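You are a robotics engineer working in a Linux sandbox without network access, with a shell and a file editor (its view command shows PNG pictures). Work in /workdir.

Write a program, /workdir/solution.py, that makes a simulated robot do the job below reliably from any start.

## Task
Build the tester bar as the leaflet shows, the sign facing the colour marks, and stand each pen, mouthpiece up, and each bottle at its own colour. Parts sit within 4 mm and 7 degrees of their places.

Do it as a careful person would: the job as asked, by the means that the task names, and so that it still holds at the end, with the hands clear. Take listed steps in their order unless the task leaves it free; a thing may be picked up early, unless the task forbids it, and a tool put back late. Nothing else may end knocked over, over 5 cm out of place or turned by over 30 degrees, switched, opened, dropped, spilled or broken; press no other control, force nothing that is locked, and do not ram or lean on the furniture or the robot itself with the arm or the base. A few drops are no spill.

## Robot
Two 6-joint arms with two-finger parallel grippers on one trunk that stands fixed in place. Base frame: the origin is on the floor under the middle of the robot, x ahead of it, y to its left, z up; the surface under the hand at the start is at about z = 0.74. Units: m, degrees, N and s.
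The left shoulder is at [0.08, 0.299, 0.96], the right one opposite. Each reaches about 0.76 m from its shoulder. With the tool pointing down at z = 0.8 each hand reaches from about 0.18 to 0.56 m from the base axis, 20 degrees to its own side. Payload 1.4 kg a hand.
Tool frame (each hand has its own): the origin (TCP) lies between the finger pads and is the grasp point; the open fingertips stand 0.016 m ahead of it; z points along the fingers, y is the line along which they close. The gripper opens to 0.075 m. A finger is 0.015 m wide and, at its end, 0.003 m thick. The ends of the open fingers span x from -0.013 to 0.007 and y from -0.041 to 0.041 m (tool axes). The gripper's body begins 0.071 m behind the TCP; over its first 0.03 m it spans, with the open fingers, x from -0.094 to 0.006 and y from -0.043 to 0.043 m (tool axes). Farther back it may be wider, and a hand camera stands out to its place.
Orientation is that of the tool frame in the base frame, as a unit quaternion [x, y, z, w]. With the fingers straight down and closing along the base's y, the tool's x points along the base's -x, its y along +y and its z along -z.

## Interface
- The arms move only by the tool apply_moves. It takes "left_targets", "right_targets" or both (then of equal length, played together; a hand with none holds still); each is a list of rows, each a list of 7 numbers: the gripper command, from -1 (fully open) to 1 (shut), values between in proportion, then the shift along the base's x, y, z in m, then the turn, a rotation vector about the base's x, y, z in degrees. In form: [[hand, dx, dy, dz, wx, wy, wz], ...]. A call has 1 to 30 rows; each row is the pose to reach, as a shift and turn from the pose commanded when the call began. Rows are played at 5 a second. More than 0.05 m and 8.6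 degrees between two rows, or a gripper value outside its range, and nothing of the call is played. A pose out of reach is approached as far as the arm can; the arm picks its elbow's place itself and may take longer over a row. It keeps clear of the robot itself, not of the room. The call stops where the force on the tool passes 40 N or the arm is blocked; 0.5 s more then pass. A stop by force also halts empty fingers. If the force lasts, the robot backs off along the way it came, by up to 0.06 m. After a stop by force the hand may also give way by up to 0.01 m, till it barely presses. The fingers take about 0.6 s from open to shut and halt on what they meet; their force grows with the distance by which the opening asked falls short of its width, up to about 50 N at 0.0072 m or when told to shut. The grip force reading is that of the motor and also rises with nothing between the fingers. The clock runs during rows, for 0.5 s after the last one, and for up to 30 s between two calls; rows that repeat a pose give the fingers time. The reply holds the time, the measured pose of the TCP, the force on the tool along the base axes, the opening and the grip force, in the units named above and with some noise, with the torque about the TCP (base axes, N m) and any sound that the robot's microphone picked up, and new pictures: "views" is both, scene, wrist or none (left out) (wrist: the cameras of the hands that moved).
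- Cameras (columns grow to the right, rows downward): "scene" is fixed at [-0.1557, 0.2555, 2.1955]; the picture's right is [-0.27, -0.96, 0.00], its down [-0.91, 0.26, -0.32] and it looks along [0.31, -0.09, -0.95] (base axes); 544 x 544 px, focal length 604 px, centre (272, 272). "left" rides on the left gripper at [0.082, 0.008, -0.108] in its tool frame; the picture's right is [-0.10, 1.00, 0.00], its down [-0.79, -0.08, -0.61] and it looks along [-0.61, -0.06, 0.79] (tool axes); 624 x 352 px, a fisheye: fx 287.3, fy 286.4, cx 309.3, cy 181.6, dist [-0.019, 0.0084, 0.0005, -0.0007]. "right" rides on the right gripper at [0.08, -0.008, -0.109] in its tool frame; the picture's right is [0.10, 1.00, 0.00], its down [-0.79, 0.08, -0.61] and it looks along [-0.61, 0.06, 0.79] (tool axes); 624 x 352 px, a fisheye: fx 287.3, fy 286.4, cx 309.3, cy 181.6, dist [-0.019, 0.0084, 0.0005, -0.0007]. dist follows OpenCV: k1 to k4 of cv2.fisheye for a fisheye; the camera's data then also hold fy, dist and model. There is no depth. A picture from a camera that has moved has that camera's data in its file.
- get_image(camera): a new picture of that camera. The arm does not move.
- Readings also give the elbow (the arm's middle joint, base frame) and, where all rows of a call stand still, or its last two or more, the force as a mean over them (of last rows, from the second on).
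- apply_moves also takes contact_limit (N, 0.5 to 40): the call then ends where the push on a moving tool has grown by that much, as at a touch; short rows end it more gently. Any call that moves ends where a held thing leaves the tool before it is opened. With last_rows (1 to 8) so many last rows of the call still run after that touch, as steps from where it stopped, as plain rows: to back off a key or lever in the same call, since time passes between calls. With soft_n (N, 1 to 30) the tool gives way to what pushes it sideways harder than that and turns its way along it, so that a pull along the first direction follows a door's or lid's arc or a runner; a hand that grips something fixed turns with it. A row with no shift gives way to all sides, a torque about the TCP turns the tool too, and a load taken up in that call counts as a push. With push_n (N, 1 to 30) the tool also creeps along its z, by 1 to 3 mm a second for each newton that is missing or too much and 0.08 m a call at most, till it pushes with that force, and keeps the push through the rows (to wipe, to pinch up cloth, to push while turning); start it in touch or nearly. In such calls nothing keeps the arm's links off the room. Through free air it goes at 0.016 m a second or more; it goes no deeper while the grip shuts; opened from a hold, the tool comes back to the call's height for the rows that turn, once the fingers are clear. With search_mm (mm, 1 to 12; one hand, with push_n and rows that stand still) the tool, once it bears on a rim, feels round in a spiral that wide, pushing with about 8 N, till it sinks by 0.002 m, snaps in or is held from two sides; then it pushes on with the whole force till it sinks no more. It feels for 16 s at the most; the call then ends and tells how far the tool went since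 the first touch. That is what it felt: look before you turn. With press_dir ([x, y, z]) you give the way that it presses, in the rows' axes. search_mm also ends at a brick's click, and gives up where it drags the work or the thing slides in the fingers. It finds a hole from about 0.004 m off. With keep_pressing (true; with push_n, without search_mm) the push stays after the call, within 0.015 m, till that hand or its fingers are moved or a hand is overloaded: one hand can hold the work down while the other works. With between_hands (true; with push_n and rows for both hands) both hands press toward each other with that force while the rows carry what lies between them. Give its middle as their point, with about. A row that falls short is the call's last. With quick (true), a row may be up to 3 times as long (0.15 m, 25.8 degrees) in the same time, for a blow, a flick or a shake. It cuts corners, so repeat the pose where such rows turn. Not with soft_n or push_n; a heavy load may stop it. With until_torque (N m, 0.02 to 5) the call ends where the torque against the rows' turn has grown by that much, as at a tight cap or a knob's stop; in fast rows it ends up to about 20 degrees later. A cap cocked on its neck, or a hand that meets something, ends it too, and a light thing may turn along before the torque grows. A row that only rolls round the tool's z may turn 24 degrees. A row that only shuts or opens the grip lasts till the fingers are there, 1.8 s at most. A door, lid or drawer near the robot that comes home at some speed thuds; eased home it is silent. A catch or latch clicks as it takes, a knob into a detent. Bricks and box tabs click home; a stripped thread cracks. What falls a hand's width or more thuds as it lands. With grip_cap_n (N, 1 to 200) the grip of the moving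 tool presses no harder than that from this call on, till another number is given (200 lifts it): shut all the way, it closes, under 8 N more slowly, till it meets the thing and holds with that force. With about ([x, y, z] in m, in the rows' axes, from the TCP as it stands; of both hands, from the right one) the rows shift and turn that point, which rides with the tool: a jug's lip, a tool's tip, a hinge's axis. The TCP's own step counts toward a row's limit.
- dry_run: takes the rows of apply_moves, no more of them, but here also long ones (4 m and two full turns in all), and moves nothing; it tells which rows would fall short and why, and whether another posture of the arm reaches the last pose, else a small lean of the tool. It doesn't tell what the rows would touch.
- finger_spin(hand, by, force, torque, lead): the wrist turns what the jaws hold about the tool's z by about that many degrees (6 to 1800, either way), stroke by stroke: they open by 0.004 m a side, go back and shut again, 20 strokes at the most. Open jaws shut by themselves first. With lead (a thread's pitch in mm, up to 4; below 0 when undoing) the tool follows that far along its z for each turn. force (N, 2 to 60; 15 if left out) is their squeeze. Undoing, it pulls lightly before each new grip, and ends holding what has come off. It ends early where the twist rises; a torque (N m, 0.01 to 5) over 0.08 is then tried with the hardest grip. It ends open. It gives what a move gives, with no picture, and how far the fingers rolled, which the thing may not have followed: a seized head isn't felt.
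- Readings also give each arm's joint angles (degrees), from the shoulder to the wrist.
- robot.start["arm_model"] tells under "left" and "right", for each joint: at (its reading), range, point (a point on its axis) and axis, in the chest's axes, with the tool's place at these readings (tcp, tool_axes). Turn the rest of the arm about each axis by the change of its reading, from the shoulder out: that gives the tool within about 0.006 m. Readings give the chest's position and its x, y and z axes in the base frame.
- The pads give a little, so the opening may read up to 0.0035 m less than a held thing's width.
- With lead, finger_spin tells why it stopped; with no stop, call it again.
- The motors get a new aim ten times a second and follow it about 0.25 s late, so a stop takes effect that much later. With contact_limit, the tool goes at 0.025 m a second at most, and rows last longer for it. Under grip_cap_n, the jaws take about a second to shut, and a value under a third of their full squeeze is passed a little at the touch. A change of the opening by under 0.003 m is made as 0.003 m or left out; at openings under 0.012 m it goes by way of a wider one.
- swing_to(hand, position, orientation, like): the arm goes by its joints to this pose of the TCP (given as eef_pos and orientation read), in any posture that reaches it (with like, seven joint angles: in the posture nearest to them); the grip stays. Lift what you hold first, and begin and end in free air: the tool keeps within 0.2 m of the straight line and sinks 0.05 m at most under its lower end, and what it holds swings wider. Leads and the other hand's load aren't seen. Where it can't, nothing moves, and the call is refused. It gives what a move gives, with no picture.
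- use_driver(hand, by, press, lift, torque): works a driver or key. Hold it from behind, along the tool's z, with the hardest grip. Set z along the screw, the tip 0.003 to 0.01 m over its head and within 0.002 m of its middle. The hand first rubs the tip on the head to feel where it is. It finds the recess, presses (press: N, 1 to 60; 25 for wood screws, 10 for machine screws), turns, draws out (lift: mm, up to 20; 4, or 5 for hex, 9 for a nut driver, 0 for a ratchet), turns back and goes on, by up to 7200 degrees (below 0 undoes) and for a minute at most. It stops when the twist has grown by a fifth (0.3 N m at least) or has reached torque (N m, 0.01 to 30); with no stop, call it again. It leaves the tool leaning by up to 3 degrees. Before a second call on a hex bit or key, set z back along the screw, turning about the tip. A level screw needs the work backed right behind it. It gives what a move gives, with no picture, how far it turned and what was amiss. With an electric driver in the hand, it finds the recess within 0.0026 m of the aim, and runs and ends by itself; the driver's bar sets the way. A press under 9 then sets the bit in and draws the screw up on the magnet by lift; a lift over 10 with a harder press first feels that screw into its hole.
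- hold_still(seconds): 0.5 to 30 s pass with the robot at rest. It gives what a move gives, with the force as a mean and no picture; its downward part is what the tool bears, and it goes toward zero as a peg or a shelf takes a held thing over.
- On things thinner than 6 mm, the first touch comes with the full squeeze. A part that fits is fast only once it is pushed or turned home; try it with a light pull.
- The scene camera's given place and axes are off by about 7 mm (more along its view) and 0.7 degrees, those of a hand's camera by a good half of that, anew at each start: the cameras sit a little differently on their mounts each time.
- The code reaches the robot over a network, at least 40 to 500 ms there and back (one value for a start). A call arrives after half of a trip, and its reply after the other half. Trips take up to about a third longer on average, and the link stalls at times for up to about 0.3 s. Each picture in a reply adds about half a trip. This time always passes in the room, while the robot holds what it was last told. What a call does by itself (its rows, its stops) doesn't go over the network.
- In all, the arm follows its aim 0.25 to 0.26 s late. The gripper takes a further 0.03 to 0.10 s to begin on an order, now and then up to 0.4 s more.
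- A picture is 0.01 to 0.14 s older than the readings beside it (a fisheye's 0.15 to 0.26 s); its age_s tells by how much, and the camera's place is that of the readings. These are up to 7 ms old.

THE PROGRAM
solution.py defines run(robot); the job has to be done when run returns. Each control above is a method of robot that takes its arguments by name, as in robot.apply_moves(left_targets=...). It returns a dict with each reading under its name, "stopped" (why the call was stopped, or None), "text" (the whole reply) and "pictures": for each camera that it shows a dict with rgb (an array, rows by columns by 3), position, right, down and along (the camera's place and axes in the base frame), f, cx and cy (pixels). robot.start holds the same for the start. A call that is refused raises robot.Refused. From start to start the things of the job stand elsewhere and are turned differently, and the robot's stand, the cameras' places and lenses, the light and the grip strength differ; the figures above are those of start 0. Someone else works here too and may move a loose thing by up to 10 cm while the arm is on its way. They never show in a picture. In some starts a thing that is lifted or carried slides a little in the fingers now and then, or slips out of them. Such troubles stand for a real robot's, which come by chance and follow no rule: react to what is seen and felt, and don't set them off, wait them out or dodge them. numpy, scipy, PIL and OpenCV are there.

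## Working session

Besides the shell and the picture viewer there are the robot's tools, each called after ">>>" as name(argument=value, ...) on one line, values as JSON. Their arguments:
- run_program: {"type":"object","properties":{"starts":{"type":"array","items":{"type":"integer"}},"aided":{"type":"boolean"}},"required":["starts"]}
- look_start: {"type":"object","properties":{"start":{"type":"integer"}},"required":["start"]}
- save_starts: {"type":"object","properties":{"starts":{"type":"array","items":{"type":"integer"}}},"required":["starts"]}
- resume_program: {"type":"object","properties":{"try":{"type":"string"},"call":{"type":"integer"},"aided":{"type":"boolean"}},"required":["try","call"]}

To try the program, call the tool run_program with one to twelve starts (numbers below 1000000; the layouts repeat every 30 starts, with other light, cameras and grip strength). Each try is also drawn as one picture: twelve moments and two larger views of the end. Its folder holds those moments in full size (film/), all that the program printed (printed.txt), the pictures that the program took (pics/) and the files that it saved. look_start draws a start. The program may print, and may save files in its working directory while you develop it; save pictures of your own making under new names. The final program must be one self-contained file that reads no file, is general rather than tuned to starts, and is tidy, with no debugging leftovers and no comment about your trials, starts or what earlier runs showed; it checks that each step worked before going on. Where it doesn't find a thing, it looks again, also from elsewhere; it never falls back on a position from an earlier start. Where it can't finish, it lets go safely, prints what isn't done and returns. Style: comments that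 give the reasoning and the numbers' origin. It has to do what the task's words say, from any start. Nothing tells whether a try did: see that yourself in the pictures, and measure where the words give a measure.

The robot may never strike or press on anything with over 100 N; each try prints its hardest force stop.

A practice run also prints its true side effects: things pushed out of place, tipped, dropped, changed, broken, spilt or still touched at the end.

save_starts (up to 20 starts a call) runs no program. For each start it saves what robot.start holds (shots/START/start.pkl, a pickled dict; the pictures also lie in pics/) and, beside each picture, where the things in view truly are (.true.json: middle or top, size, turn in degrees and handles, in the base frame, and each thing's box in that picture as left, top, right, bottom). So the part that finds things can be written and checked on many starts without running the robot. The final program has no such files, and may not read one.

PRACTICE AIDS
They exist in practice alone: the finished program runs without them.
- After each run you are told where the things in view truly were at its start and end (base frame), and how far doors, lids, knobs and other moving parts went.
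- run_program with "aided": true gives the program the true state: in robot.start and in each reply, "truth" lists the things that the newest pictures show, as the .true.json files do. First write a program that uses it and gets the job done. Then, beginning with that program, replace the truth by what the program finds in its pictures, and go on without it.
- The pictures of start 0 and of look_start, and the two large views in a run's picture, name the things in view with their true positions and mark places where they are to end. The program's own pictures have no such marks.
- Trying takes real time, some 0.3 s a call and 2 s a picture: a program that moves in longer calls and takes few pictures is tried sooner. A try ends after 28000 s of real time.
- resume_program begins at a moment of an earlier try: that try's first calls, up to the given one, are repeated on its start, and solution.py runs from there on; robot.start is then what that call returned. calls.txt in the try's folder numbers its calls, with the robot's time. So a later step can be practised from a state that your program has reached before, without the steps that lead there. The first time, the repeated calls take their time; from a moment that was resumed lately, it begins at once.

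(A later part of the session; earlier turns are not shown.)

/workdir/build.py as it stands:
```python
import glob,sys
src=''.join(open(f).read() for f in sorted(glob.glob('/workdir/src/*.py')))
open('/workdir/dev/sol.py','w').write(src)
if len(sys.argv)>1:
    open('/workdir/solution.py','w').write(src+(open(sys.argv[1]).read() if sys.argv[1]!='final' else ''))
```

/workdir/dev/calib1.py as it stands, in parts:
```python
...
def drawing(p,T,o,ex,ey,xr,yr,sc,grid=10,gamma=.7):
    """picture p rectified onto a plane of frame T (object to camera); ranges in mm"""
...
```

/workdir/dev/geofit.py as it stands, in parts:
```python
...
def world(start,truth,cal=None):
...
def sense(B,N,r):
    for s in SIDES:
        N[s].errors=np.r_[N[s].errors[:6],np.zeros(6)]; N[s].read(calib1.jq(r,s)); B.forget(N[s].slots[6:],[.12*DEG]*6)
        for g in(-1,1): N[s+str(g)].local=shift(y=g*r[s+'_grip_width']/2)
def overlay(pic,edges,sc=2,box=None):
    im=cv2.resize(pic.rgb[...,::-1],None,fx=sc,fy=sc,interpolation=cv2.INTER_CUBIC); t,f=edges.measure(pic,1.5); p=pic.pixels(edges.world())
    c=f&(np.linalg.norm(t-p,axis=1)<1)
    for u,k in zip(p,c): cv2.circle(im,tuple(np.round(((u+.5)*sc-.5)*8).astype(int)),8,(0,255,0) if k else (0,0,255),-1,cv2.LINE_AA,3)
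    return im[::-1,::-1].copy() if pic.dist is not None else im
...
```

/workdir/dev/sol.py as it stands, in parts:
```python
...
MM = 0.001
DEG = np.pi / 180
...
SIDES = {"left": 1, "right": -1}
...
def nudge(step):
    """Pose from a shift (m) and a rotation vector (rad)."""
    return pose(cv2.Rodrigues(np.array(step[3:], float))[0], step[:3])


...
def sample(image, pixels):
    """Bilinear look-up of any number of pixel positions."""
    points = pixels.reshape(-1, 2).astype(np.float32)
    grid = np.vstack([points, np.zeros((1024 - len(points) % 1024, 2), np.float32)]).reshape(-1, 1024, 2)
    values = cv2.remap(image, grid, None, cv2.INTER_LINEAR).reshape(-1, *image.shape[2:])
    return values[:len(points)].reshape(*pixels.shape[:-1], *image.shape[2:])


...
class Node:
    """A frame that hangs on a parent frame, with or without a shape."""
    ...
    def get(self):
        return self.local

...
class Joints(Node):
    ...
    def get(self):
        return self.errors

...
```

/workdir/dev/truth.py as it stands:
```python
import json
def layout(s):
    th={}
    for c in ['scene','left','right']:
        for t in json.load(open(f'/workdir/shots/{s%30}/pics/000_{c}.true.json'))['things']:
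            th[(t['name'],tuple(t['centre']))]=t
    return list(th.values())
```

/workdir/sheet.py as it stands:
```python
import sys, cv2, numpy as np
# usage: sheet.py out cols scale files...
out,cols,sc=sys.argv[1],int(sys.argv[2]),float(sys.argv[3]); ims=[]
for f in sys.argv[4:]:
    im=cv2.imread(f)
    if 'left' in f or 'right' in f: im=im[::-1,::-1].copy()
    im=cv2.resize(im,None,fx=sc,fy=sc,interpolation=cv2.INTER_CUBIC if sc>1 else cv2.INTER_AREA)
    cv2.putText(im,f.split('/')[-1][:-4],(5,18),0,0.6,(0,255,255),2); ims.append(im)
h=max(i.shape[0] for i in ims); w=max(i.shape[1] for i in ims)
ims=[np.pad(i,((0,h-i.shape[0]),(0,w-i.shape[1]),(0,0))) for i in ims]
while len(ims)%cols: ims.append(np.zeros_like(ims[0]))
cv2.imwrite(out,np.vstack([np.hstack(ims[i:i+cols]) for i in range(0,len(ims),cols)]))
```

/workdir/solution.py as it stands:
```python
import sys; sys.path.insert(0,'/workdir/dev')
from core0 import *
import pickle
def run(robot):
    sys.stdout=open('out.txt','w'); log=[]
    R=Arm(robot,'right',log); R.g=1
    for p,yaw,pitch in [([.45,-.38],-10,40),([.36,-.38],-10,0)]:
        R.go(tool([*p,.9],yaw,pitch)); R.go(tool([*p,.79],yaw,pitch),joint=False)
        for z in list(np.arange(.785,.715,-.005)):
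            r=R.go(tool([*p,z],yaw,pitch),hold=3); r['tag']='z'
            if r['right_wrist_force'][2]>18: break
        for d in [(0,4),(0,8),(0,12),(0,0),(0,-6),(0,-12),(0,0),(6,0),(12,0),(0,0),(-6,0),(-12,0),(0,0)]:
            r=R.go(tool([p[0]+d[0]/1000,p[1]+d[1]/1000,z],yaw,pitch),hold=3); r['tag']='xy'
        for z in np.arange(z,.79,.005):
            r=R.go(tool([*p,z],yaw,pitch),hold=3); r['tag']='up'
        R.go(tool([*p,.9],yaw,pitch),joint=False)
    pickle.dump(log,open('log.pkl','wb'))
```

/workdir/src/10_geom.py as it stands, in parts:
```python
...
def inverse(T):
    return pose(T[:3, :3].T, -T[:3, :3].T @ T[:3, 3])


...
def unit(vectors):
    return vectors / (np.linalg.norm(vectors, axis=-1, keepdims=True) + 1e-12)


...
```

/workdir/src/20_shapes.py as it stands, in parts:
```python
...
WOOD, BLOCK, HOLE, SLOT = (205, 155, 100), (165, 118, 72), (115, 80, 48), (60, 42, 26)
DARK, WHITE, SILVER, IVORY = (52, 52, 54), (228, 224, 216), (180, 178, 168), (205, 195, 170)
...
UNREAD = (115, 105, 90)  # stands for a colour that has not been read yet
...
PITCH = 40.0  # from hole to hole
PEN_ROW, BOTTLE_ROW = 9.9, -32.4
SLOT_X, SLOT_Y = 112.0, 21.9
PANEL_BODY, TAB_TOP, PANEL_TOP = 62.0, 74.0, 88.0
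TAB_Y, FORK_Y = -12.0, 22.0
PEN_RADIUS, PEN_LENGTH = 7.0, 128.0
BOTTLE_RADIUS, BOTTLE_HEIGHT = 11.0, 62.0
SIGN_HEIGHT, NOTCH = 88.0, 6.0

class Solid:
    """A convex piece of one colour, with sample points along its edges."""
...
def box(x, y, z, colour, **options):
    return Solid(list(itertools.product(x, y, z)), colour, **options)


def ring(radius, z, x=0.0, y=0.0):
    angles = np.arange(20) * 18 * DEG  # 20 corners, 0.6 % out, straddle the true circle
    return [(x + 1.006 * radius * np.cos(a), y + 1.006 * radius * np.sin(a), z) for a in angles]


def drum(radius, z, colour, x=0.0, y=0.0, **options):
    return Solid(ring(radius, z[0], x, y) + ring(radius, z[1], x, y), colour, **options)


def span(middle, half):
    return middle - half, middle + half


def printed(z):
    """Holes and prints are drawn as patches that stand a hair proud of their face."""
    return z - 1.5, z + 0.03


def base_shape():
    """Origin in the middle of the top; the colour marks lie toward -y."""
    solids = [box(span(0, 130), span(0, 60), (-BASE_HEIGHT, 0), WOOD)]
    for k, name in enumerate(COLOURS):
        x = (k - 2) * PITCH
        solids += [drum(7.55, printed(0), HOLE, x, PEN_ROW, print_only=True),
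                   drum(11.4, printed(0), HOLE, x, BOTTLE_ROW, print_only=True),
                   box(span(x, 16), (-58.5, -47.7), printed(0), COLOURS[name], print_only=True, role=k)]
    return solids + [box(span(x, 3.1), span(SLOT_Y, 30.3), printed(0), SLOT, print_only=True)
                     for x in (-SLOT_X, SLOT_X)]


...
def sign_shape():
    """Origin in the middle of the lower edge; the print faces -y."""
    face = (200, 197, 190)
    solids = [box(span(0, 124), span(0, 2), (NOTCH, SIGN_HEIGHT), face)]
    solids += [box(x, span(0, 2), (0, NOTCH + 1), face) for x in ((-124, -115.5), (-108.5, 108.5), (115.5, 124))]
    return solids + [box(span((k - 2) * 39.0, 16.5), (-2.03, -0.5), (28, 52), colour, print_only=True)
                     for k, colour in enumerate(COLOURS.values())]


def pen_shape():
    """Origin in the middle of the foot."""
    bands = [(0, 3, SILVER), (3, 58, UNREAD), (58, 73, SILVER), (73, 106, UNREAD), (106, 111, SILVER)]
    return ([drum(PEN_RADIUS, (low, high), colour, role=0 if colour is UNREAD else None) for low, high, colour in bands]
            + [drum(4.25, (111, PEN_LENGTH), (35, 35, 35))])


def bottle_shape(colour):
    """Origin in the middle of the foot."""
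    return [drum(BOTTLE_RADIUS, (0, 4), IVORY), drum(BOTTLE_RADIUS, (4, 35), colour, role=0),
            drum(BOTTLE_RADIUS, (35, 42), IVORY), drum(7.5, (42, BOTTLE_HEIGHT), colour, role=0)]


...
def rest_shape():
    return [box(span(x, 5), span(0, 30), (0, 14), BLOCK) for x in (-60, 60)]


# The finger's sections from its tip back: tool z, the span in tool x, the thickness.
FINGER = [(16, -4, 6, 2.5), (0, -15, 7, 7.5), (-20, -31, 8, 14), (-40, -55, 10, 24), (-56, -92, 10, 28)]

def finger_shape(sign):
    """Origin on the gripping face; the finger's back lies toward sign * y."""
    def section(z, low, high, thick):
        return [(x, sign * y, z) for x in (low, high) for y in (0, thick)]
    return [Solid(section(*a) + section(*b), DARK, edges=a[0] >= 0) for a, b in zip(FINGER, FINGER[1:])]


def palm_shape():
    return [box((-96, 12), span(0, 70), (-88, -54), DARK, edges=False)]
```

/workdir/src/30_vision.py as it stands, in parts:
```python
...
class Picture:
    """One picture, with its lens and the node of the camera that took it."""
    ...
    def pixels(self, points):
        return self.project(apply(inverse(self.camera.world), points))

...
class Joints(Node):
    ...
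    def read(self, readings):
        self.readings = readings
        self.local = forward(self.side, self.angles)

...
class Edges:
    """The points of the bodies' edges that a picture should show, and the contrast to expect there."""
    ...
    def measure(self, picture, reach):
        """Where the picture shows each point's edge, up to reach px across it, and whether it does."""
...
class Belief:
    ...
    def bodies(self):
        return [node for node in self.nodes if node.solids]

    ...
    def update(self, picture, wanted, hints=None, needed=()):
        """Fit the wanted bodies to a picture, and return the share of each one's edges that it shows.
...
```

View /workdir/v/a.png

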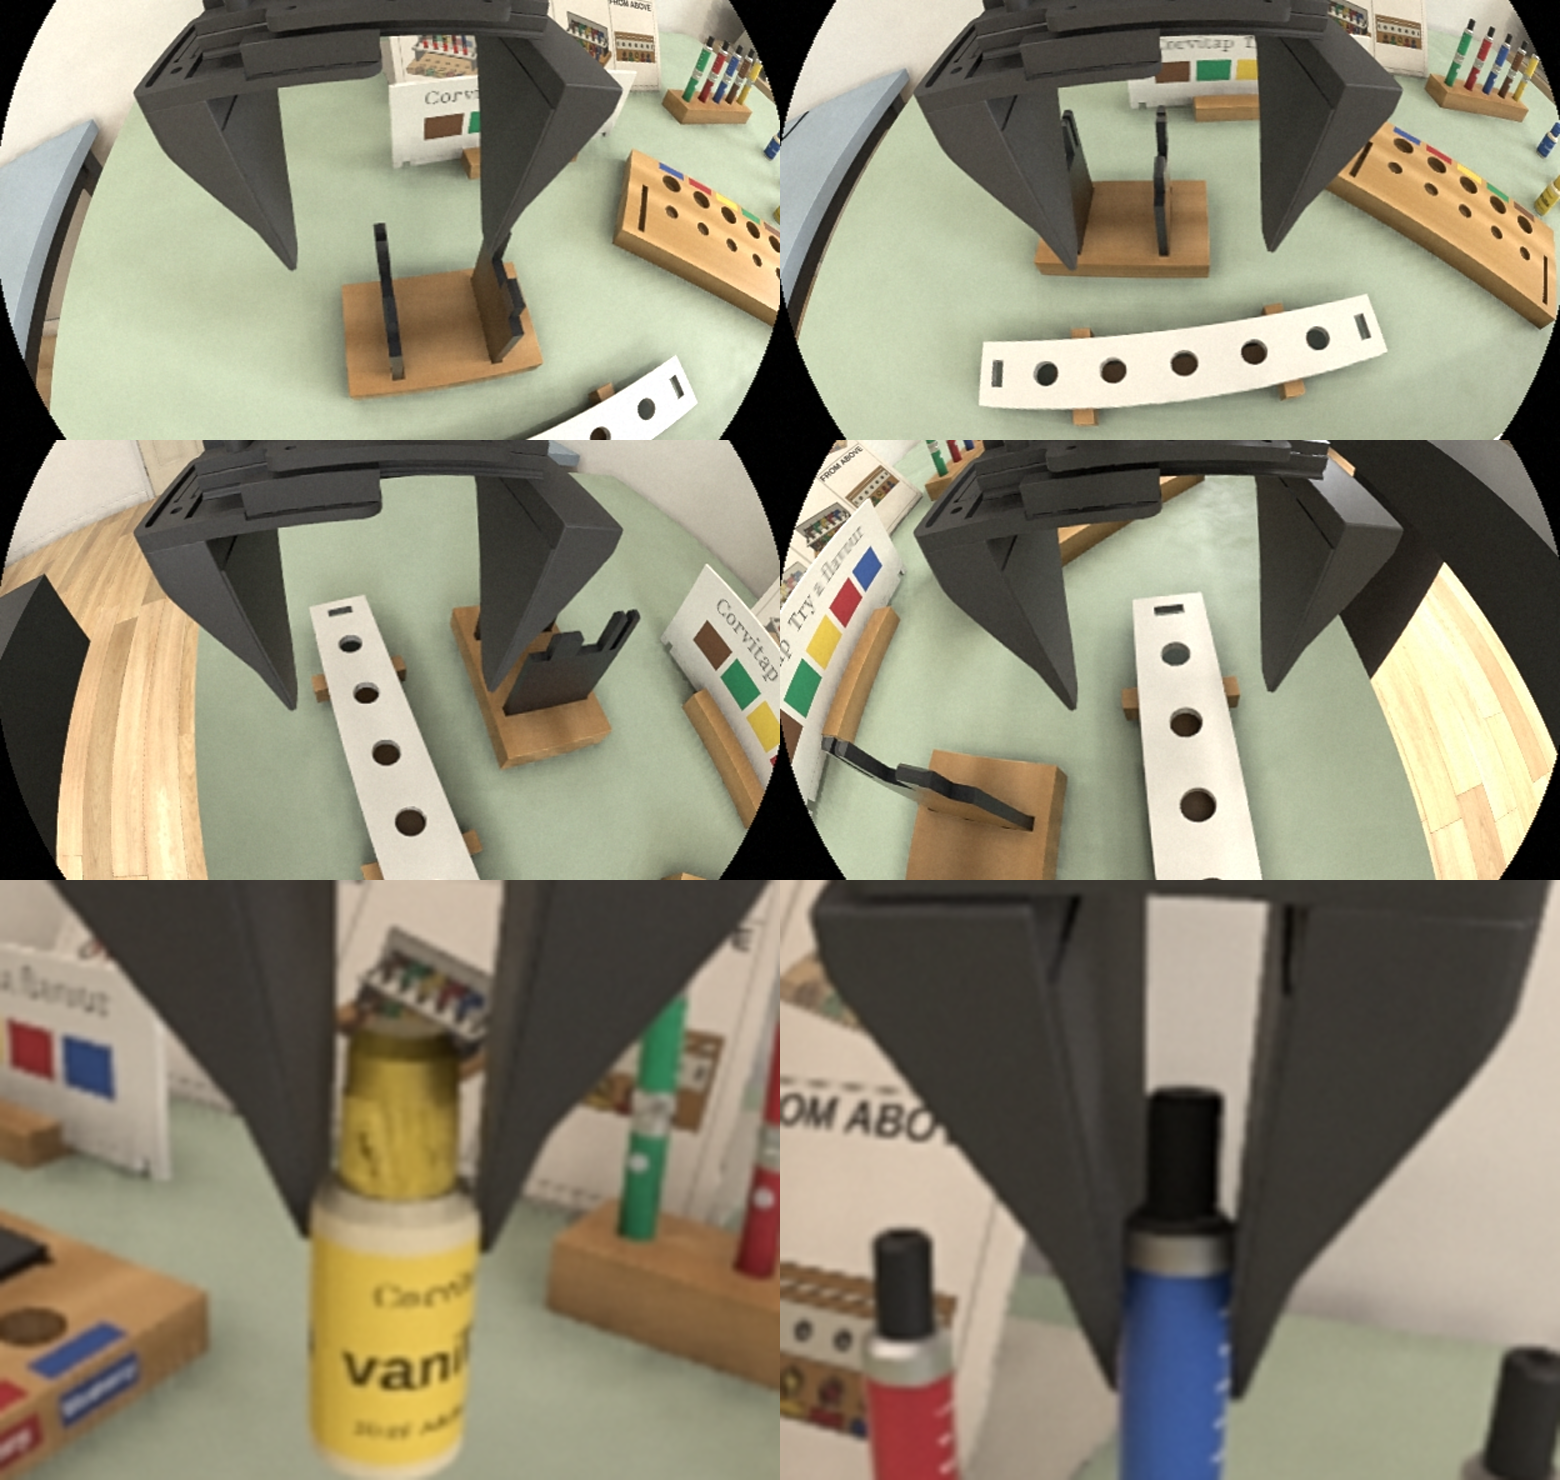

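```bash
cd /workdir && python3 - <<'EOF'
import re
s=open('src/20_shapes.py').read()
s=s.replace('''    return [box(span(x, 5), span(0, 30), (0, 14), BLOCK) for x in (-60, 60)]''','''    return [box(span(x, 6), span(0, 30), (0, 14), BLOCK) for x in (-60, 60)]''')
s=s.replace('''            drum(BOTTLE_RADIUS, (35, 42), IVORY), drum(7.5, (42, BOTTLE_HEIGHT), colour, role=0)]''','''            Solid(ring(BOTTLE_RADIUS, 35) + ring(BOTTLE_RADIUS, 40) + ring(8, 44), IVORY),
            drum(7.5, (44, BOTTLE_HEIGHT), colour, role=0)]''')
s=s.replace("box((-96, 12), span(0, 70), (-88, -54), DARK, edges=False)","box((-94, 8), span(0, 46), (-100, -66), DARK, edges=False)")
open('src/20_shapes.py','w').write(s)
EOF
python3 build.py
cat > dev/dims.py <<'EOF'
"""suggest dimension changes: linear LS over many pictures"""
from geofit import *
from truth import layout
def groups(body):
    P=(body.samples[:,0]/MM); G=[]
    rnd='pen' in body.name and 'penb' not in body.name or 'bot' in body.name
    for a in ([2] if rnd else range(3)):
        v,c=np.unique(P[:,a].round(1),return_counts=True)
        G+=[(a,x) for x,n in zip(v,c) if n>=(18 if rnd else 8)]
    if rnd:
        v,c=np.unique(np.hypot(P[:,0],P[:,1]).round(0),return_counts=True); G+=[(3,x) for x,n in zip(v,c) if n>=30]
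    return G
def kind(b):
    n=b.name
    return 'pen' if n.endswith('pen') else 'bot' if n.endswith('bot') else n.rstrip('01')
class Acc:
    def __init__(s): s.rows=[]; s.keys={}
    def key(s,k): return s.keys.setdefault(k,len(s.keys))
    def add(s,B,pic,tag,wanted,reach=2.5):
        E=Edges(pic,B.bodies(),wanted); t,f=E.measure(pic,reach); W=E.world(); px=pic.pixels(W); miss=np.sum((t-px)*E.across,1)
        g=np.stack([np.sum((pic.pixels(W+1e-5*e)-px)*E.across,1)/1e-5 for e in np.eye(3)],1)*MM
        G={b:groups(b) for b in wanted}; eye=pic.camera.world[:3,3]
        for i in np.flatnonzero(f):
            b=E.bodies[E.owner[i]]; gl=g[i]@b.world[:3,:3]; p=E.points[i]/MM; row={}
            for a,x in G[b]:
                if a<3 and abs(p[a]-x)<.06: row[s.key((kind(b),'xyz'[a],x))]=gl[a]
                if a==3 and abs(np.hypot(*p[:2])-x)<.51: row[s.key((kind(b),'r',x))]=gl[:2]@unit(p[:2])
            w=np.r_[g[i],np.cross((W[i]-eye)/MM,g[i])*DEG]
            for k in range(6): row[s.key(('~pic',tag,k))]=w[k]*[1,1,1,.3,.3,.3][k]
            w=np.r_[gl,np.cross(p,gl)*DEG]
            for k in range(6): row[s.key(('~obj',b.name+tag[:3],k))]=w[k]*[2,2,.1,.1 if kind(b) not in('sign','panel','pen') else 1,.1 if kind(b) not in('panel','pen') else 1,1][k]
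            s.rows.append((row,miss[i]))
    def solve(s,only=None):
        import scipy.sparse as sp
        A=sp.lil_matrix((len(s.rows),len(s.keys))); y=np.array([m for _,m in s.rows])
        for i,(r,_) in enumerate(s.rows):
            for k,v in r.items(): A[i,k]=v
        A=A.tocsr(); w=np.ones(len(y))
        for _ in range(6):
            H=(A.T@sp.diags(w/.5**2)@A).toarray()+np.eye(len(s.keys)); x=np.linalg.solve(H,A.T@(w*y)/.25); r=y-A@x; w=1/(1+(r/.5)**2)
        sd=np.sqrt(np.diag(np.linalg.inv(H))); print('res',np.median(abs(r)))
        out={}
        for k,i in sorted(s.keys.items(),key=str):
            if k[0][0]!='~' and sd[i]<.5 and (only is None or k[0] in only): out.setdefault((k[0],k[1]),[]).append((k[2],x[i],sd[i]))
        for k,v in out.items(): print(k,'  '.join('%.1f:%+.2f(%.2f)'%t for t in sorted(v)))
if __name__=='__main__':
    start=pickle.load(open('shots/1/start.pkl','rb')); A=Acc()
    for f in ['004','006']:
        B,N=world(start,layout(1),calib1.O); L=pickle.load(open(f'runs/{f}_start1/log.pkl','rb'))
        for ps in range(2):
          for i,r in enumerate(L):
            for s in r.get('pictures',{}):
                if s=='scene' or s+'_joint angles' not in r: continue
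                sense(B,N,r); pic=Picture(r['pictures'][s],N[s+'cam']); W=[b for b in B.bodies() if 'finger' not in b.name and 'palm' not in b.name]
                sh=B.update(pic,W)
                if ps: A.add(B,pic,f+str(i),[b for b in W if sh.get(b,0)>.3] or W[:1])
    A.solve()
EOF
time python3 dev/dims.py
```

```text
res 0.14015240805565282
('base', 'x') -130.0:+0.08(0.10)  -115.1:+0.20(0.12)  -108.9:+0.08(0.11)  -96.0:+0.15(0.21)  -64.0:+0.07(0.20)  -56.0:+0.36(0.18)  -49.5:+0.10(0.44)  -24.0:+0.05(0.22)  -16.0:-0.15(0.19)  11.2:-0.36(0.27)  16.0:-0.13(0.21)  24.0:+0.13(0.28)  49.5:-0.21(0.36)  56.0:-0.05(0.13)  64.0:+0.09(0.14)  72.0:-0.02(0.46)  72.5:+0.21(0.23)  87.2:+0.05(0.46)  89.5:-0.29(0.43)  96.0:-0.04(0.14)  108.9:+0.12(0.09)  115.1:-0.14(0.09)  130.0:+0.13(0.08)
('base', 'y') -60.0:+0.11(0.16)  -58.5:+0.03(0.16)  -47.7:+0.10(0.16)  -43.8:+0.13(0.25)  -43.6:+0.24(0.27)  -43.4:+0.27(0.19)  -43.0:+0.22(0.22)  -42.5:+0.13(0.45)  -41.9:+0.28(0.22)  -41.7:+0.12(0.42)  -41.3:+0.35(0.46)  -39.6:+0.44(0.23)  -37.5:+0.51(0.30)  -28.3:-0.40(0.43)  -27.3:-0.47(0.36)  -25.2:-0.35(0.29)  -24.4:-0.19(0.43)  -22.9:-0.23(0.24)  -22.3:-0.07(0.38)  -21.8:-0.28(0.37)  -21.4:-0.12(0.24)  -21.2:-0.02(0.30)  -21.0:-0.17(0.30)  -8.4:-0.10(0.21)  2.4:+0.08(0.27)  2.6:+0.11(0.21)  2.9:+0.11(0.32)  3.5:+0.13(0.43)  4.2:+0.45(0.26)  5.0:+0.26(0.28)  7.0:+0.75(0.32)  12.8:-0.53(0.42)  13.8:-0.74(0.50)  14.4:-0.48(0.45)  14.8:-0.46(0.23)  16.3:-0.51(0.20)  16.9:-0.57(0.24)  17.2:-0.38(0.21)  17.4:-0.53(0.34)  52.2:-0.20(0.24)  60.0:-0.15(0.16)
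('base', 'z') -21.5:+0.25(0.17)  0.0:+0.10(0.16)
('bot', 'r') 7.0:-0.20(0.04)  8.0:-0.26(0.06)  11.0:-0.31(0.04)
('bot', 'z') 0.0:+1.88(0.25)  4.0:-1.30(0.23)  35.0:+1.31(0.22)  40.0:-0.43(0.49)  42.5:-0.34(0.49)  44.0:-1.40(0.24)  62.0:-1.83(0.22)
('panel', 'x') -3.0:+0.23(0.06)  -2.2:-0.36(0.07)  2.2:+0.64(0.07)  3.0:+0.04(0.06)
('panel', 'y') -30.0:-0.41(0.07)  -20.0:-0.32(0.08)  -4.0:-0.46(0.08)  14.0:-0.37(0.06)  19.5:-0.35(0.06)  24.5:-0.39(0.07)  30.0:-0.41(0.06)
('panel', 'z') 60.0:-0.42(0.40)  62.0:+0.20(0.15)  72.5:+1.54(0.20)  74.0:+0.88(0.17)  86.5:-0.99(0.20)  86.9:-1.08(0.19)  87.6:-1.21(0.17)  88.0:-1.44(0.16)
('pb', 'z') 0.0:+0.40(0.18)  18.0:+0.01(0.17)
('pen', 'r') 4.0:-0.06(0.04)  7.0:-0.40(0.02)
('pen', 'z') 58.0:+0.59(0.20)  73.0:+0.86(0.20)  106.0:-0.05(0.20)  111.0:+1.06(0.20)  128.0:-1.27(0.21)
('penb', 'z') 0.0:-1.16(0.24)  28.0:-1.35(0.22)
('rest', 'x') -66.0:+0.07(0.48)  -54.0:-0.02(0.48)  54.0:+0.17(0.48)  66.0:-0.21(0.48)
('rest', 'z') 0.0:+0.35(0.22)  14.0:+0.00(0.18)
('sb', 'z') 0.0:-0.21(0.19)  18.0:-0.79(0.18)
('shelf', 'x') -124.0:-0.22(0.07)  -115.4:-0.15(0.09)  -108.6:+0.02(0.08)  -82.9:-0.18(0.25)  -35.1:+0.03(0.14)  33.6:-0.10(0.19)  35.1:-0.23(0.40)  72.5:+0.03(0.18)  108.6:+0.01(0.10)  115.4:+0.10(0.09)  124.0:+0.14(0.08)
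('shelf', 'y') -21.0:-0.16(0.19)  -8.4:-0.09(0.20)  -7.5:-0.01(0.20)  -7.3:+0.02(0.20)  -7.2:+0.10(0.27)  -6.9:+0.04(0.20)  -6.4:-0.00(0.20)  -6.1:+0.13(0.31)  -5.7:+0.09(0.20)  -4.9:+0.03(0.21)  -3.9:+0.05(0.23)  -2.9:+0.01(0.22)  -1.7:-0.35(0.48)  -0.6:-0.37(0.42)  1.7:-0.19(0.49)  2.9:+0.18(0.22)  3.9:-0.16(0.28)  4.4:-0.43(0.45)  4.9:+0.10(0.22)  5.7:-0.02(0.20)  6.4:-0.02(0.20)  6.9:-0.06(0.20)  7.2:-0.08(0.36)  7.3:+0.14(0.21)  7.5:-0.04(0.20)  8.4:+0.23(0.20)  21.0:+0.14(0.19)
('shelf', 'z') 0.0:+4.92(0.24)  6.0:-0.18(0.16)
('sign', 'x') -124.0:-2.28(0.31)  -115.5:-1.24(0.47)  -94.5:-1.94(0.27)  -61.5:-1.14(0.27)  -55.5:-0.96(0.27)  -22.5:-0.15(0.27)  -16.5:-0.01(0.27)  16.5:+0.92(0.27)  22.5:+1.09(0.27)  55.5:+1.77(0.28)  61.5:+2.08(0.28)  94.5:+2.73(0.30)  115.5:-1.06(0.46)  124.0:+0.75(0.32)
('sign', 'z') 0.0:+2.34(0.29)  28.0:+0.57(0.17)  52.0:+0.74(0.17)  88.0:-1.44(0.18)
real	0m21.675s
user	0m34.994s
sys	0m0.678s
```

```bash
cd /workdir && cat > /tmp/z.py <<'EOF'
import sys; sys.path.insert(0,'/workdir/dev')
from geofit import *
from truth import layout
start=pickle.load(open('shots/1/start.pkl','rb')); B,N=world(start,layout(1),calib1.O)
L=pickle.load(open(f'runs/006_start1/log.pkl','rb')); ims=[]
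for i,r in enumerate(L):
    for s in r.get('pictures',{}):
        if s=='scene' or s+'_joint angles' not in r: continue
        sense(B,N,r); pic=Picture(r['pictures'][s],N[s+'cam']); W=[b for b in B.bodies() if 'finger' not in b.name and 'palm' not in b.name and b.name!='sign']
        B.update(pic,W)
        if i in(37,38,39):
            ims.append(calib1.drawing(r['pictures'][s],inverse(pic.camera.world)@N['sign'].world,[0,-2,0],np.array([1,0,0]),np.array([0,0,1]),(-135,135),(-12,98),5,gamma=1.3))
print(N['sb'].world,N['sign'].local)
cv2.imwrite('v/a.png',np.vstack(ims))
EOF
python3 /tmp/z.py
```

```text
[[-0.06  1.   -0.    0.61]
 [-1.   -0.06 -0.    0.21]
 [-0.    0.    1.    0.74]
 [ 0.    0.    0.    1.  ]] [[1.   0.   0.   0.  ]
 [0.   1.   0.   0.  ]
 [0.   0.   1.   0.01]
 [0.   0.   0.   1.  ]]
```

View /workdir/v/a.png

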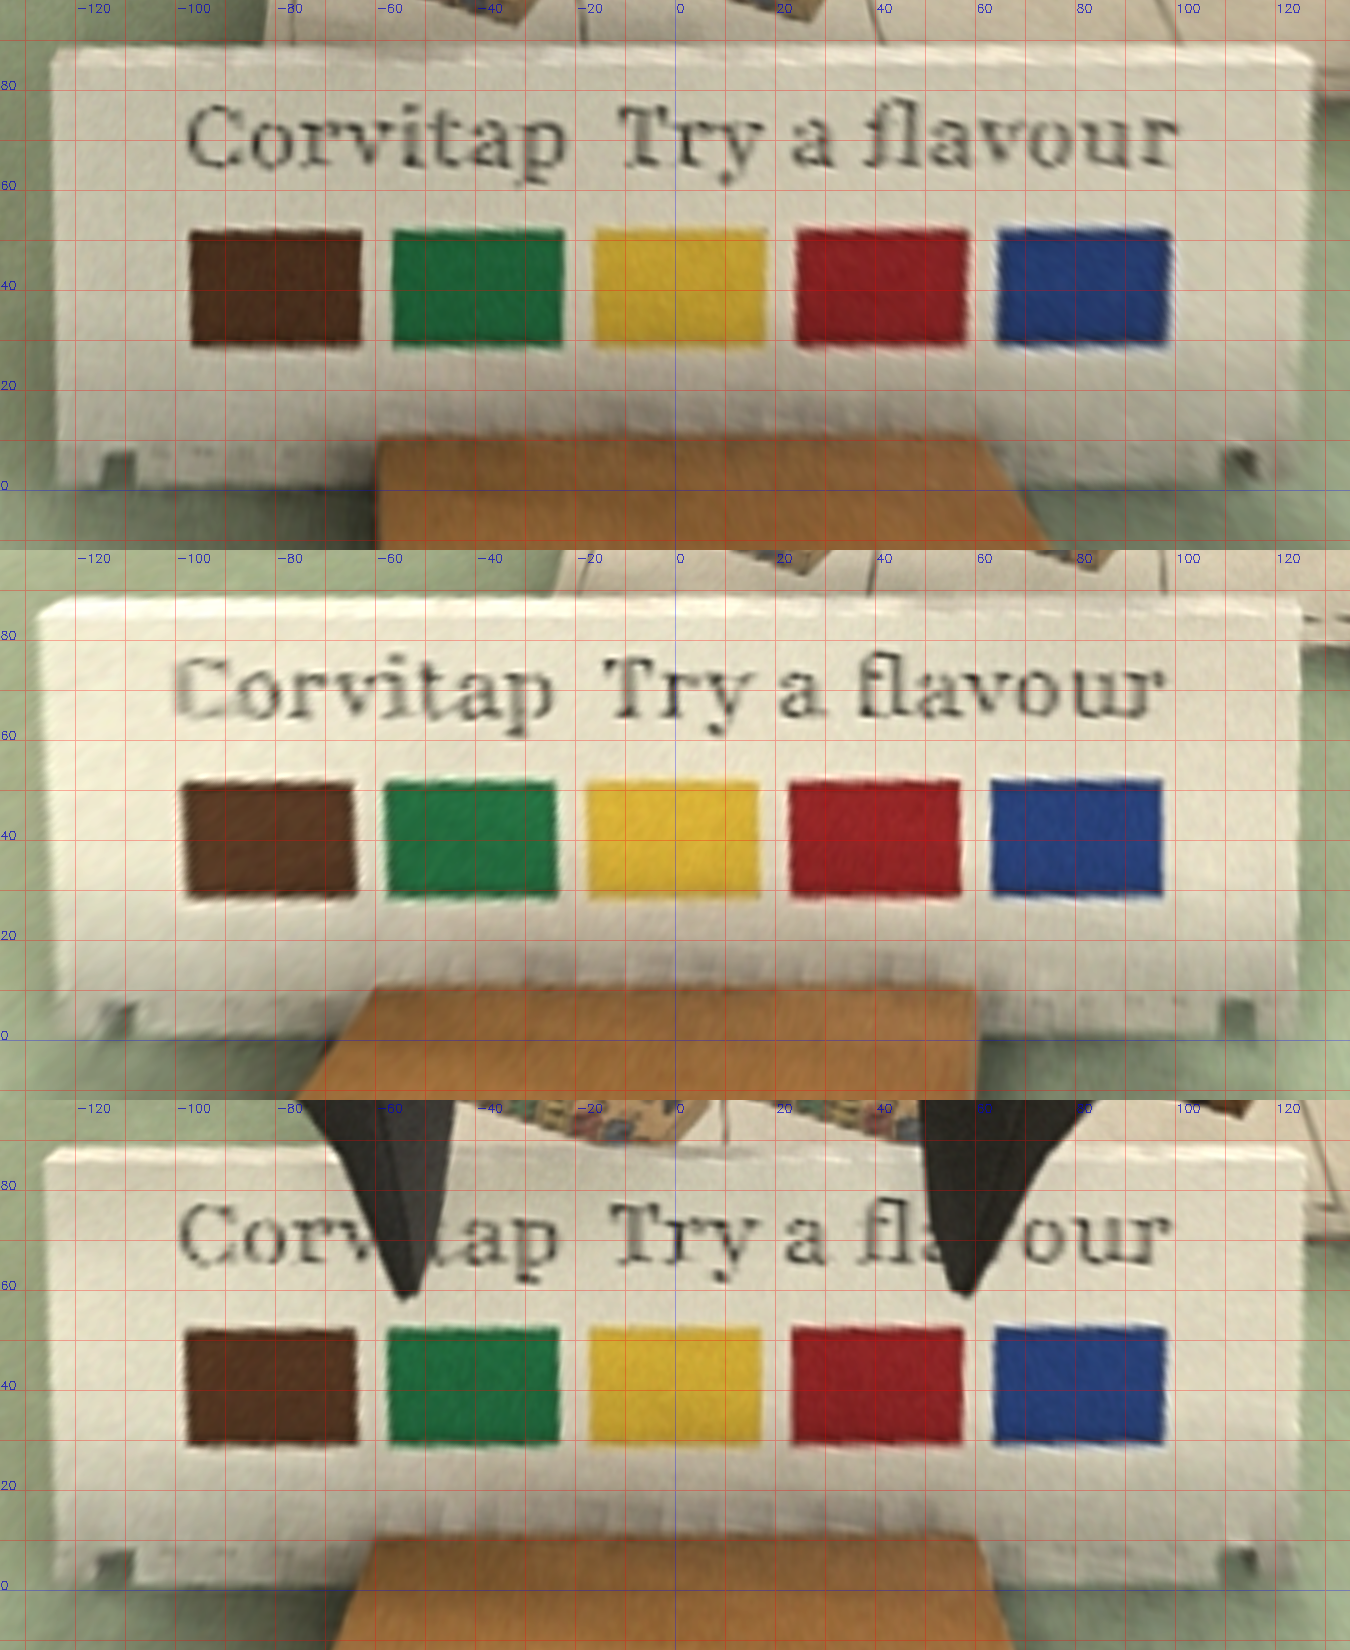

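```bash
cd /workdir && python3 - <<'EOF'
s=open('src/20_shapes.py').read()
s=s.replace("SIGN_HEIGHT, NOTCH = 88.0, 6.0","SIGN_HEIGHT, NOTCH = 88.0, 8.0")
s=s.replace("box(span((k - 2) * 39.0, 16.5), (-2.03, -0.5), (28, 52), colour","box(span((k - 2) * PITCH, 17), (-2.03, -0.5), (29.5, 53.5), colour")
s=s.replace("TAB_TOP, PANEL_TOP = 62.0, 74.0, 88.0","TAB_TOP, PANEL_TOP = 62.0, 74.5, 88.0")
s=s.replace("drum(7.55, printed(0)","drum(7.4, printed(0)").replace("drum(11.4, printed(0)","drum(11.3, printed(0)").replace("9.9, -32.4","9.8, -32.4")
s=s.replace('''    return [drum(BOTTLE_RADIUS, (0, 4), IVORY), drum(BOTTLE_RADIUS, (4, 35), colour, role=0),
            Solid(ring(BOTTLE_RADIUS, 35) + ring(BOTTLE_RADIUS, 40) + ring(8, 44), IVORY),
            drum(7.5, (44, BOTTLE_HEIGHT), colour, role=0)]''','''    radius = BOTTLE_RADIUS - 0.2  # round things darken toward their outline and so look a little thinner
    return [drum(radius, (0.5, 3.5), IVORY), drum(radius, (3.5, 36), colour, role=0),
            Solid(ring(radius, 36) + ring(radius, 39.5) + ring(7.7, 43), IVORY),
            drum(7.3, (43, BOTTLE_HEIGHT - 1.5), colour, role=0)]''')
s=s.replace("(3, 58, UNREAD), (58, 73, SILVER), (73, 106, UNREAD), (106, 111, SILVER)","(3, 58.5, UNREAD), (58.5, 73.8, SILVER), (73.8, 106, UNREAD), (106, 112, SILVER)")
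s=s.replace("drum(PEN_RADIUS, (low, high)","drum(PEN_RADIUS - 0.3, (low, high)").replace("drum(4.25, (111, PEN_LENGTH)","drum(4.2, (112, PEN_LENGTH - 0.7)")
open('src/20_shapes.py','w').write(s)
EOF
python3 build.py; python3 dev/dims.py | grep -v -E "base|shelf"
cat > /tmp/z.py <<'EOF'
import sys; sys.path.insert(0,'/workdir/dev')
from geofit import *
from truth import layout
start=pickle.load(open('shots/1/start.pkl','rb')); B,N=world(start,layout(1),calib1.O)
L=pickle.load(open(f'runs/006_start1/log.pkl','rb')); ims=[]
for i in (1,2,3,4,5,6):
    r=L[i]
    for s in r['pictures']:
        if s=='scene': continue
        sense(B,N,r); pic=Picture(r['pictures'][s],N[s+'cam']); print(i,s,r[s+'_grip_width'])
        im=overlay(pic,Edges(pic,B.bodies(),[N[s+'1'],N[s+'-1']]),2.5)
        ims.append(im[40:620,380:1200])
cv2.imwrite('v/a.png',np.vstack([np.hstack(ims[k:k+2]) for k in (0,2,4)]))
EOF
python3 /tmp/z.py
```

```text
res 0.13676964199377645
('bot', 'r') 7.0:+0.02(0.04)  11.0:-0.20(0.04)
('bot', 'z') 0.5:+1.54(0.24)  3.5:-0.80(0.23)  36.0:+0.44(0.22)  43.0:-0.53(0.24)  60.5:-0.19(0.21)
('panel', 'x') -3.0:+0.21(0.06)  -2.2:-0.36(0.07)  2.2:+0.59(0.07)  3.0:+0.02(0.06)
('panel', 'y') -30.0:-0.39(0.07)  -20.0:-0.30(0.08)  -4.0:-0.44(0.07)  14.0:-0.34(0.06)  19.5:-0.33(0.06)  24.5:-0.36(0.06)  30.0:-0.39(0.06)
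('panel', 'z') 60.0:-0.43(0.39)  62.0:+0.18(0.15)  73.0:+1.03(0.20)  74.5:+0.54(0.17)  86.5:-0.97(0.20)  86.9:-1.06(0.19)  87.6:-1.20(0.17)  88.0:-1.43(0.16)
('pb', 'z') 0.0:+0.40(0.18)  18.0:+0.02(0.17)
('pen', 'r') 4.0:+0.06(0.04)  7.0:-0.07(0.02)
('pen', 'z') 58.5:+0.40(0.20)  73.8:+0.47(0.20)  106.0:+0.30(0.20)  112.0:+0.52(0.21)  127.3:-0.65(0.20)
('penb', 'z') 0.0:-0.74(0.24)  28.0:-0.96(0.22)
('rest', 'x') -66.0:+0.07(0.48)  -54.0:-0.03(0.48)  54.0:+0.16(0.48)  66.0:-0.21(0.48)
('rest', 'z') 0.0:+0.32(0.22)  14.0:+0.03(0.18)
('sb', 'z') 0.0:+0.03(0.19)  18.0:-0.57(0.18)
('sign', 'x') -124.0:-0.18(0.29)  -97.0:-0.21(0.27)  -63.0:-0.40(0.27)  -57.0:-0.22(0.27)  -23.0:-0.41(0.27)  -17.0:-0.26(0.27)  17.0:-0.34(0.27)  23.0:-0.15(0.27)  57.0:-0.34(0.27)  63.0:-0.07(0.28)  97.0:-0.23(0.28)  115.5:+1.92(0.38)  124.0:+0.05(0.33)
('sign', 'z') 0.0:-3.00(0.24)  9.0:+1.68(0.45)  29.5:+0.13(0.17)  53.5:+0.05(0.17)  88.0:-0.83(0.18)
1 left 0.0749
2 left 0.0559
3 left 0.0379
4 left 0.019
5 left 0.0
6 left 0.0749
```

View /workdir/v/a.png

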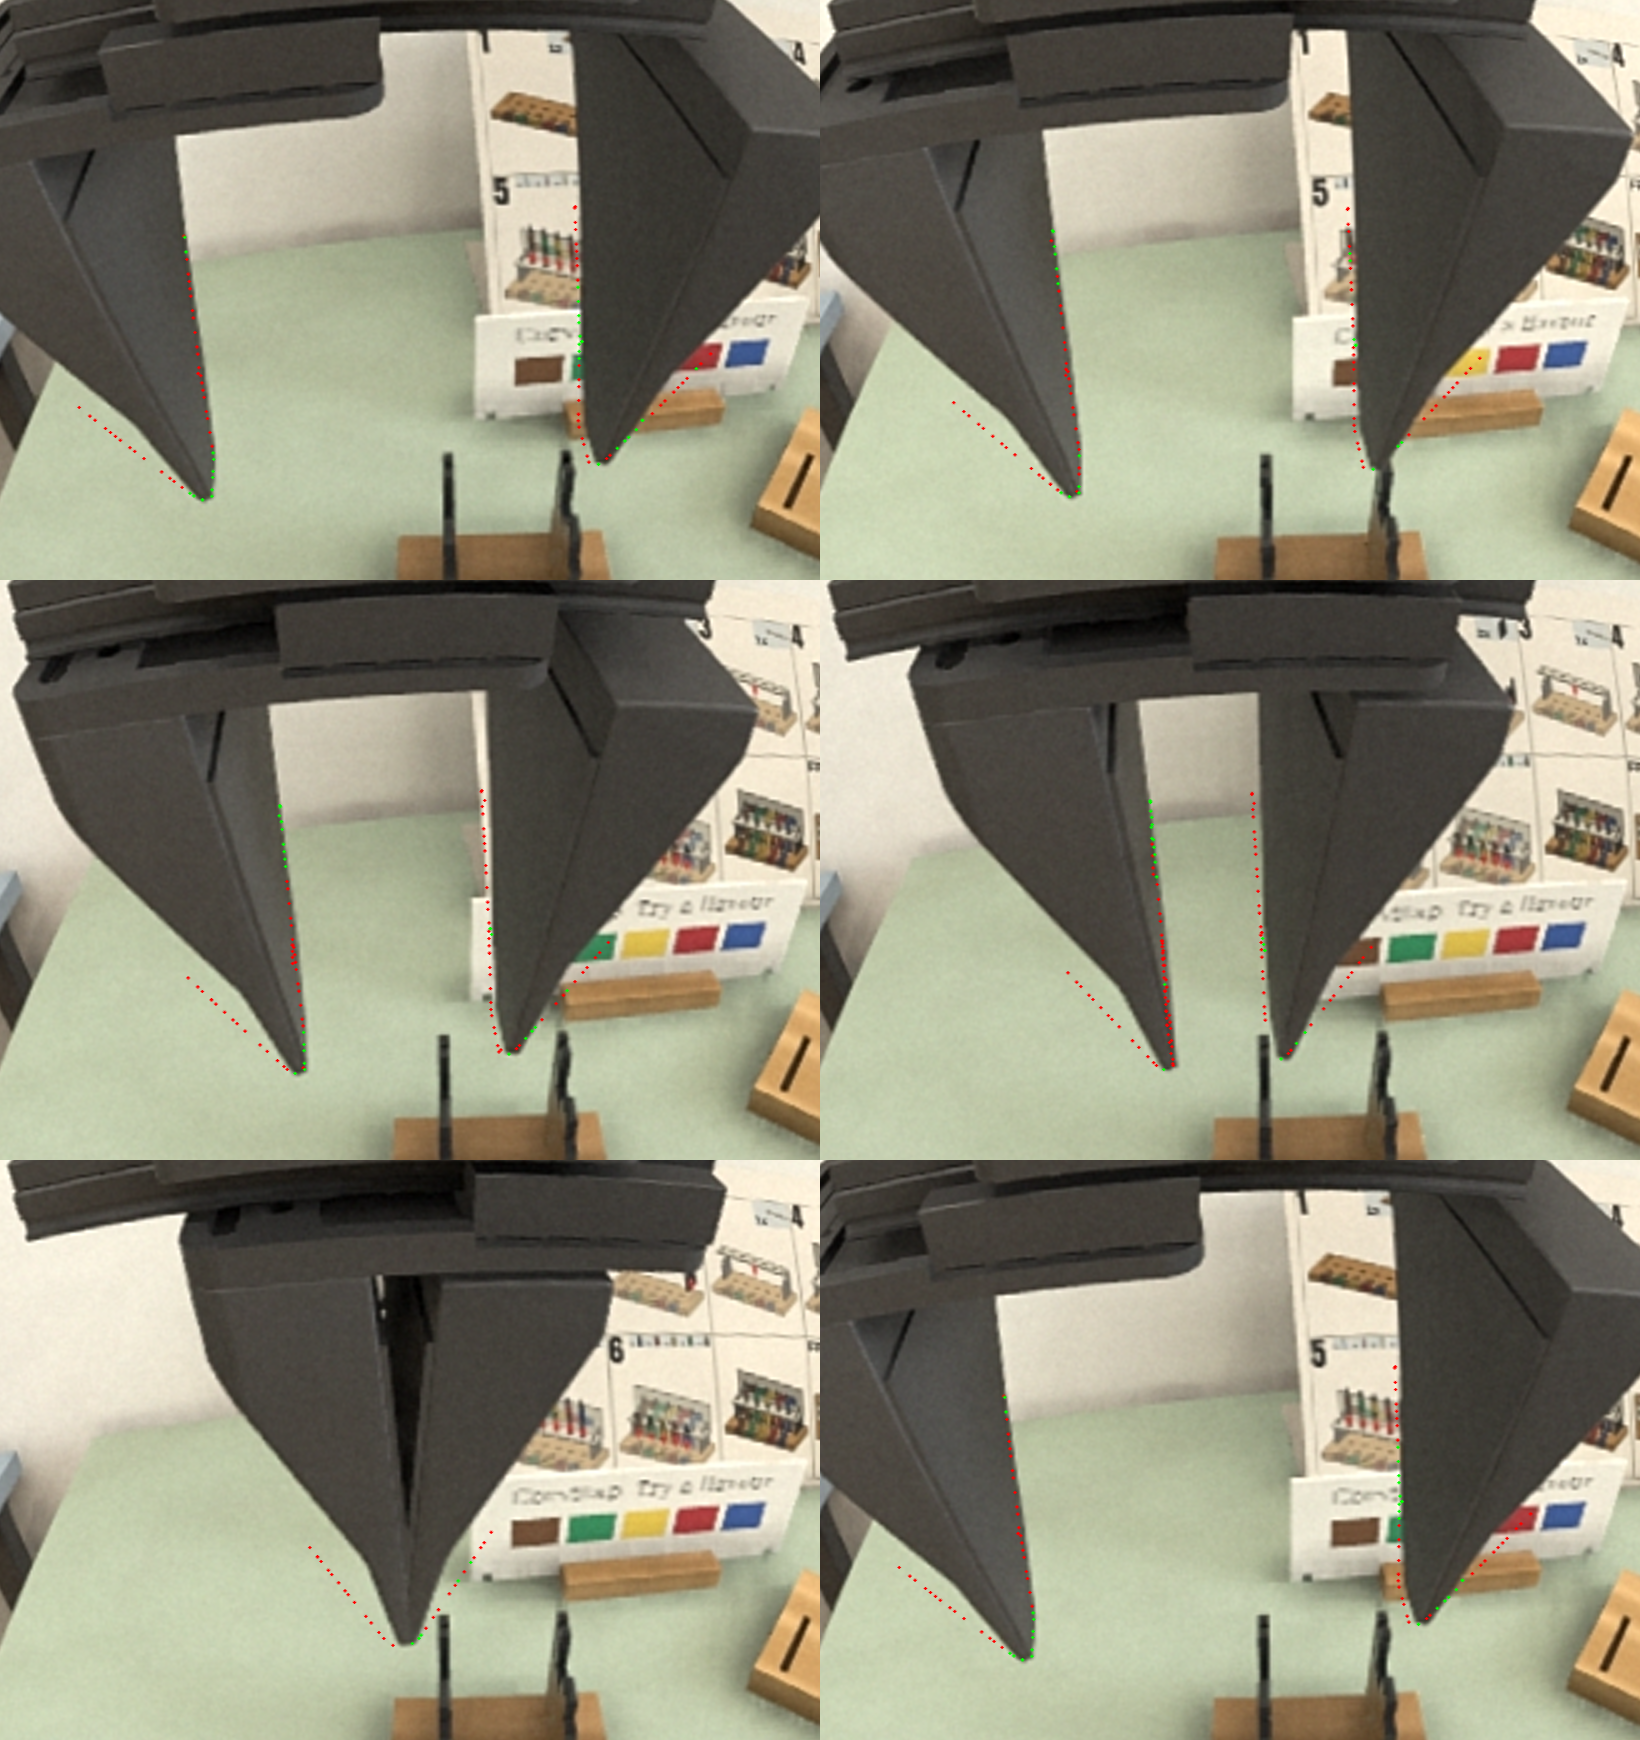

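```bash
cd /workdir && cat > /tmp/z.py <<'EOF'
import sys; sys.path.insert(0,'/workdir/dev')
from geofit import *
import sol
from truth import layout
from scipy.optimize import least_squares
from scipy.ndimage import distance_transform_edt as edt
start=pickle.load(open('shots/1/start.pkl','rb')); B,N=world(start,layout(1),calib1.O)
views=[]
def sdf(g):
    g=cv2.resize(g,None,fx=4,fy=4,interpolation=cv2.INTER_CUBIC); m=g<np.median(g[600:900,1100:1400])*.5+.5*np.median(g[300:400,1750:1850])
    return ((edt(~m)-edt(m))/4).astype('f4')
for s in SIDES:
    P=[r['pictures'][s] for f in('004','005') for r in pickle.load(open(f'runs/{f}_start1/log.pkl','rb')) if s in r.get('pictures',{})]
    g=np.median([p['rgb'].mean(2) for p in P],0).astype('f4'); views.append((s,P[0],.0749,g))
L=pickle.load(open(f'runs/006_start1/log.pkl','rb'))
for i in(2,3,4,5): views.append(('left',L[i]['pictures']['left'],L[i]['left_grip_width'],L[i]['pictures']['left']['rgb'].mean(2).astype('f4')))
def sd(g):
    g=cv2.resize(g,None,fx=4,fy=4,interpolation=cv2.INTER_CUBIC); m=g<(np.percentile(g,25)+np.percentile(g[300:900,900:1600],70))/2
    return ((edt(~m)-edt(m))/4).astype('f4')
S=[sd(v[3]) for v in views]
mount={s:N[s+'cam'].local.copy() for s in SIDES}
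p0=np.array([-3,5,1.8, -2,-16,7,4.5, -30,-43,9,17, 0.]); sig=np.array([2,1,1, 3,3,1,2, .1,4,1,4, .5])
def secs(p): return [(16,*p[:3]),tuple(p[3:7]),tuple(p[7:11])]
def res(x):
    p=x[:12]; out=[(p-p0)/sig]
    for k,s in enumerate(SIDES): out.append(x[12+6*k:18+6*k]/[1,1,1,.15,.15,.15])
    for (s,d,w,g),D in zip(views,S):
        k=list(SIDES).index(s); m=x[12+6*k:18+6*k]; cam=Node('c',None,mount[s]@nudge(np.r_[m[:3]*MM,m[3:]*DEG])); pic=PIC[s]; pic.camera=cam
        for sg in(-1,1):
            A=secs(p); pts=[]
            C=lambda a,i,o: np.array([a[i],sg*(w/2/MM+p[11]+o*a[3]),a[0]])
            for a,b in zip(A,A[1:]):
                t=np.linspace(.05,.95,10)[:,None]
                pts.append(C(a,2,1)*(1-t)+C(b,2,1)*t)
                if w>.03: pts.append(C(a,1,0)*(1-t)+C(b,1,0)*t)
            pts.append(np.tile((C(A[0],2,0)+C(A[0],2,1))/2,(3,1)))
            u=pic.pixels(np.vstack(pts)*MM); out.append(sample(D,(u+.5)*4-.5)/1.0)
    return np.concatenate(out)
PIC={s:Picture(start['pictures'][s],None) for s in SIDES}
x=np.r_[p0,np.zeros(12)]
def jac(x): return np.stack([(res(x+.2*e)-res(x-.2*e))/.4 for e in np.eye(24)],1)
r=least_squares(res,x,jac,loss='soft_l1',f_scale=.7); print(r.x, np.percentile(abs(r.fun[24:]),[50,90]))
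print(mount)
EOF
python3 /tmp/z.py
```

```text
[ -6.11   6.39   2.83  -0.78 -20.4    8.11   4.1  -30.02 -37.71   7.76  12.87   0.08   1.47  -0.5    1.85  -0.07  -0.25   0.05   0.29  -0.39   0.41  -0.    -0.04   0.03] [0.53 1.71]
{'left': array([[-0.1 , -0.79, -0.61,  0.07],
       [ 0.99, -0.08, -0.05,  0.01],
       [-0.01, -0.61,  0.79, -0.1 ],
       [ 0.  ,  0.  ,  0.  ,  1.  ]]), 'right': array([[ 0.1 , -0.79, -0.61,  0.08],
       [ 1.  ,  0.07,  0.06, -0.01],
       [-0.  , -0.61,  0.79, -0.11],
       [ 0.  ,  0.  ,  0.  ,  1.  ]])}
```

```bash
cd /workdir && python3 - <<'EOF'
s=open('src/20_shapes.py').read()
s=s.replace("FINGER = [(16, -4, 6, 2.5), (0, -15, 7, 7.5), (-20, -31, 8, 14), (-40, -55, 10, 24), (-56, -92, 10, 28)]","FINGER = [(16, -6, 6.5, 2.7), (-1, -19, 7.5, 4.2), (-30, -40, 8, 13.5), (-42, -58, 9, 21), (-66, -92, 10, 26)]")
s=s.replace("edges=a[0] >= 0)","edges=b[0] >= -30)")
open('src/20_shapes.py','w').write(s)
EOF
python3 sheet.py v/a.png 6 0.55 $(for i in $(seq 0 29); do echo shots/$i/pics/000_scene.png; done); grep -h -o "leaflet[^;]*" runs/*/printed.txt runs/*/out.txt | head; grep -l leaflet shots/*/pics/*.json | head -3; grep -h -o '"name": "[^"]*"' shots/*/pics/*.true.json | sort | uniq -c
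```

```text
     90 "name": "blue tester pen"
     90 "name": "blueberry tester bottle"
     90 "name": "brown tester pen"
     90 "name": "cherry tester bottle"
     90 "name": "green tester pen"
     90 "name": "menthol tester bottle"
     30 "name": "panel block"
      9 "name": "pen block"
     90 "name": "pen shelf"
     90 "name": "red tester pen"
     51 "name": "shelf rest"
    180 "name": "side panel"
     90 "name": "sign"
     90 "name": "tester bar base"
     90 "name": "tobacco tester bottle"
     90 "name": "vanilla tester bottle"
     90 "name": "yellow tester pen"
```

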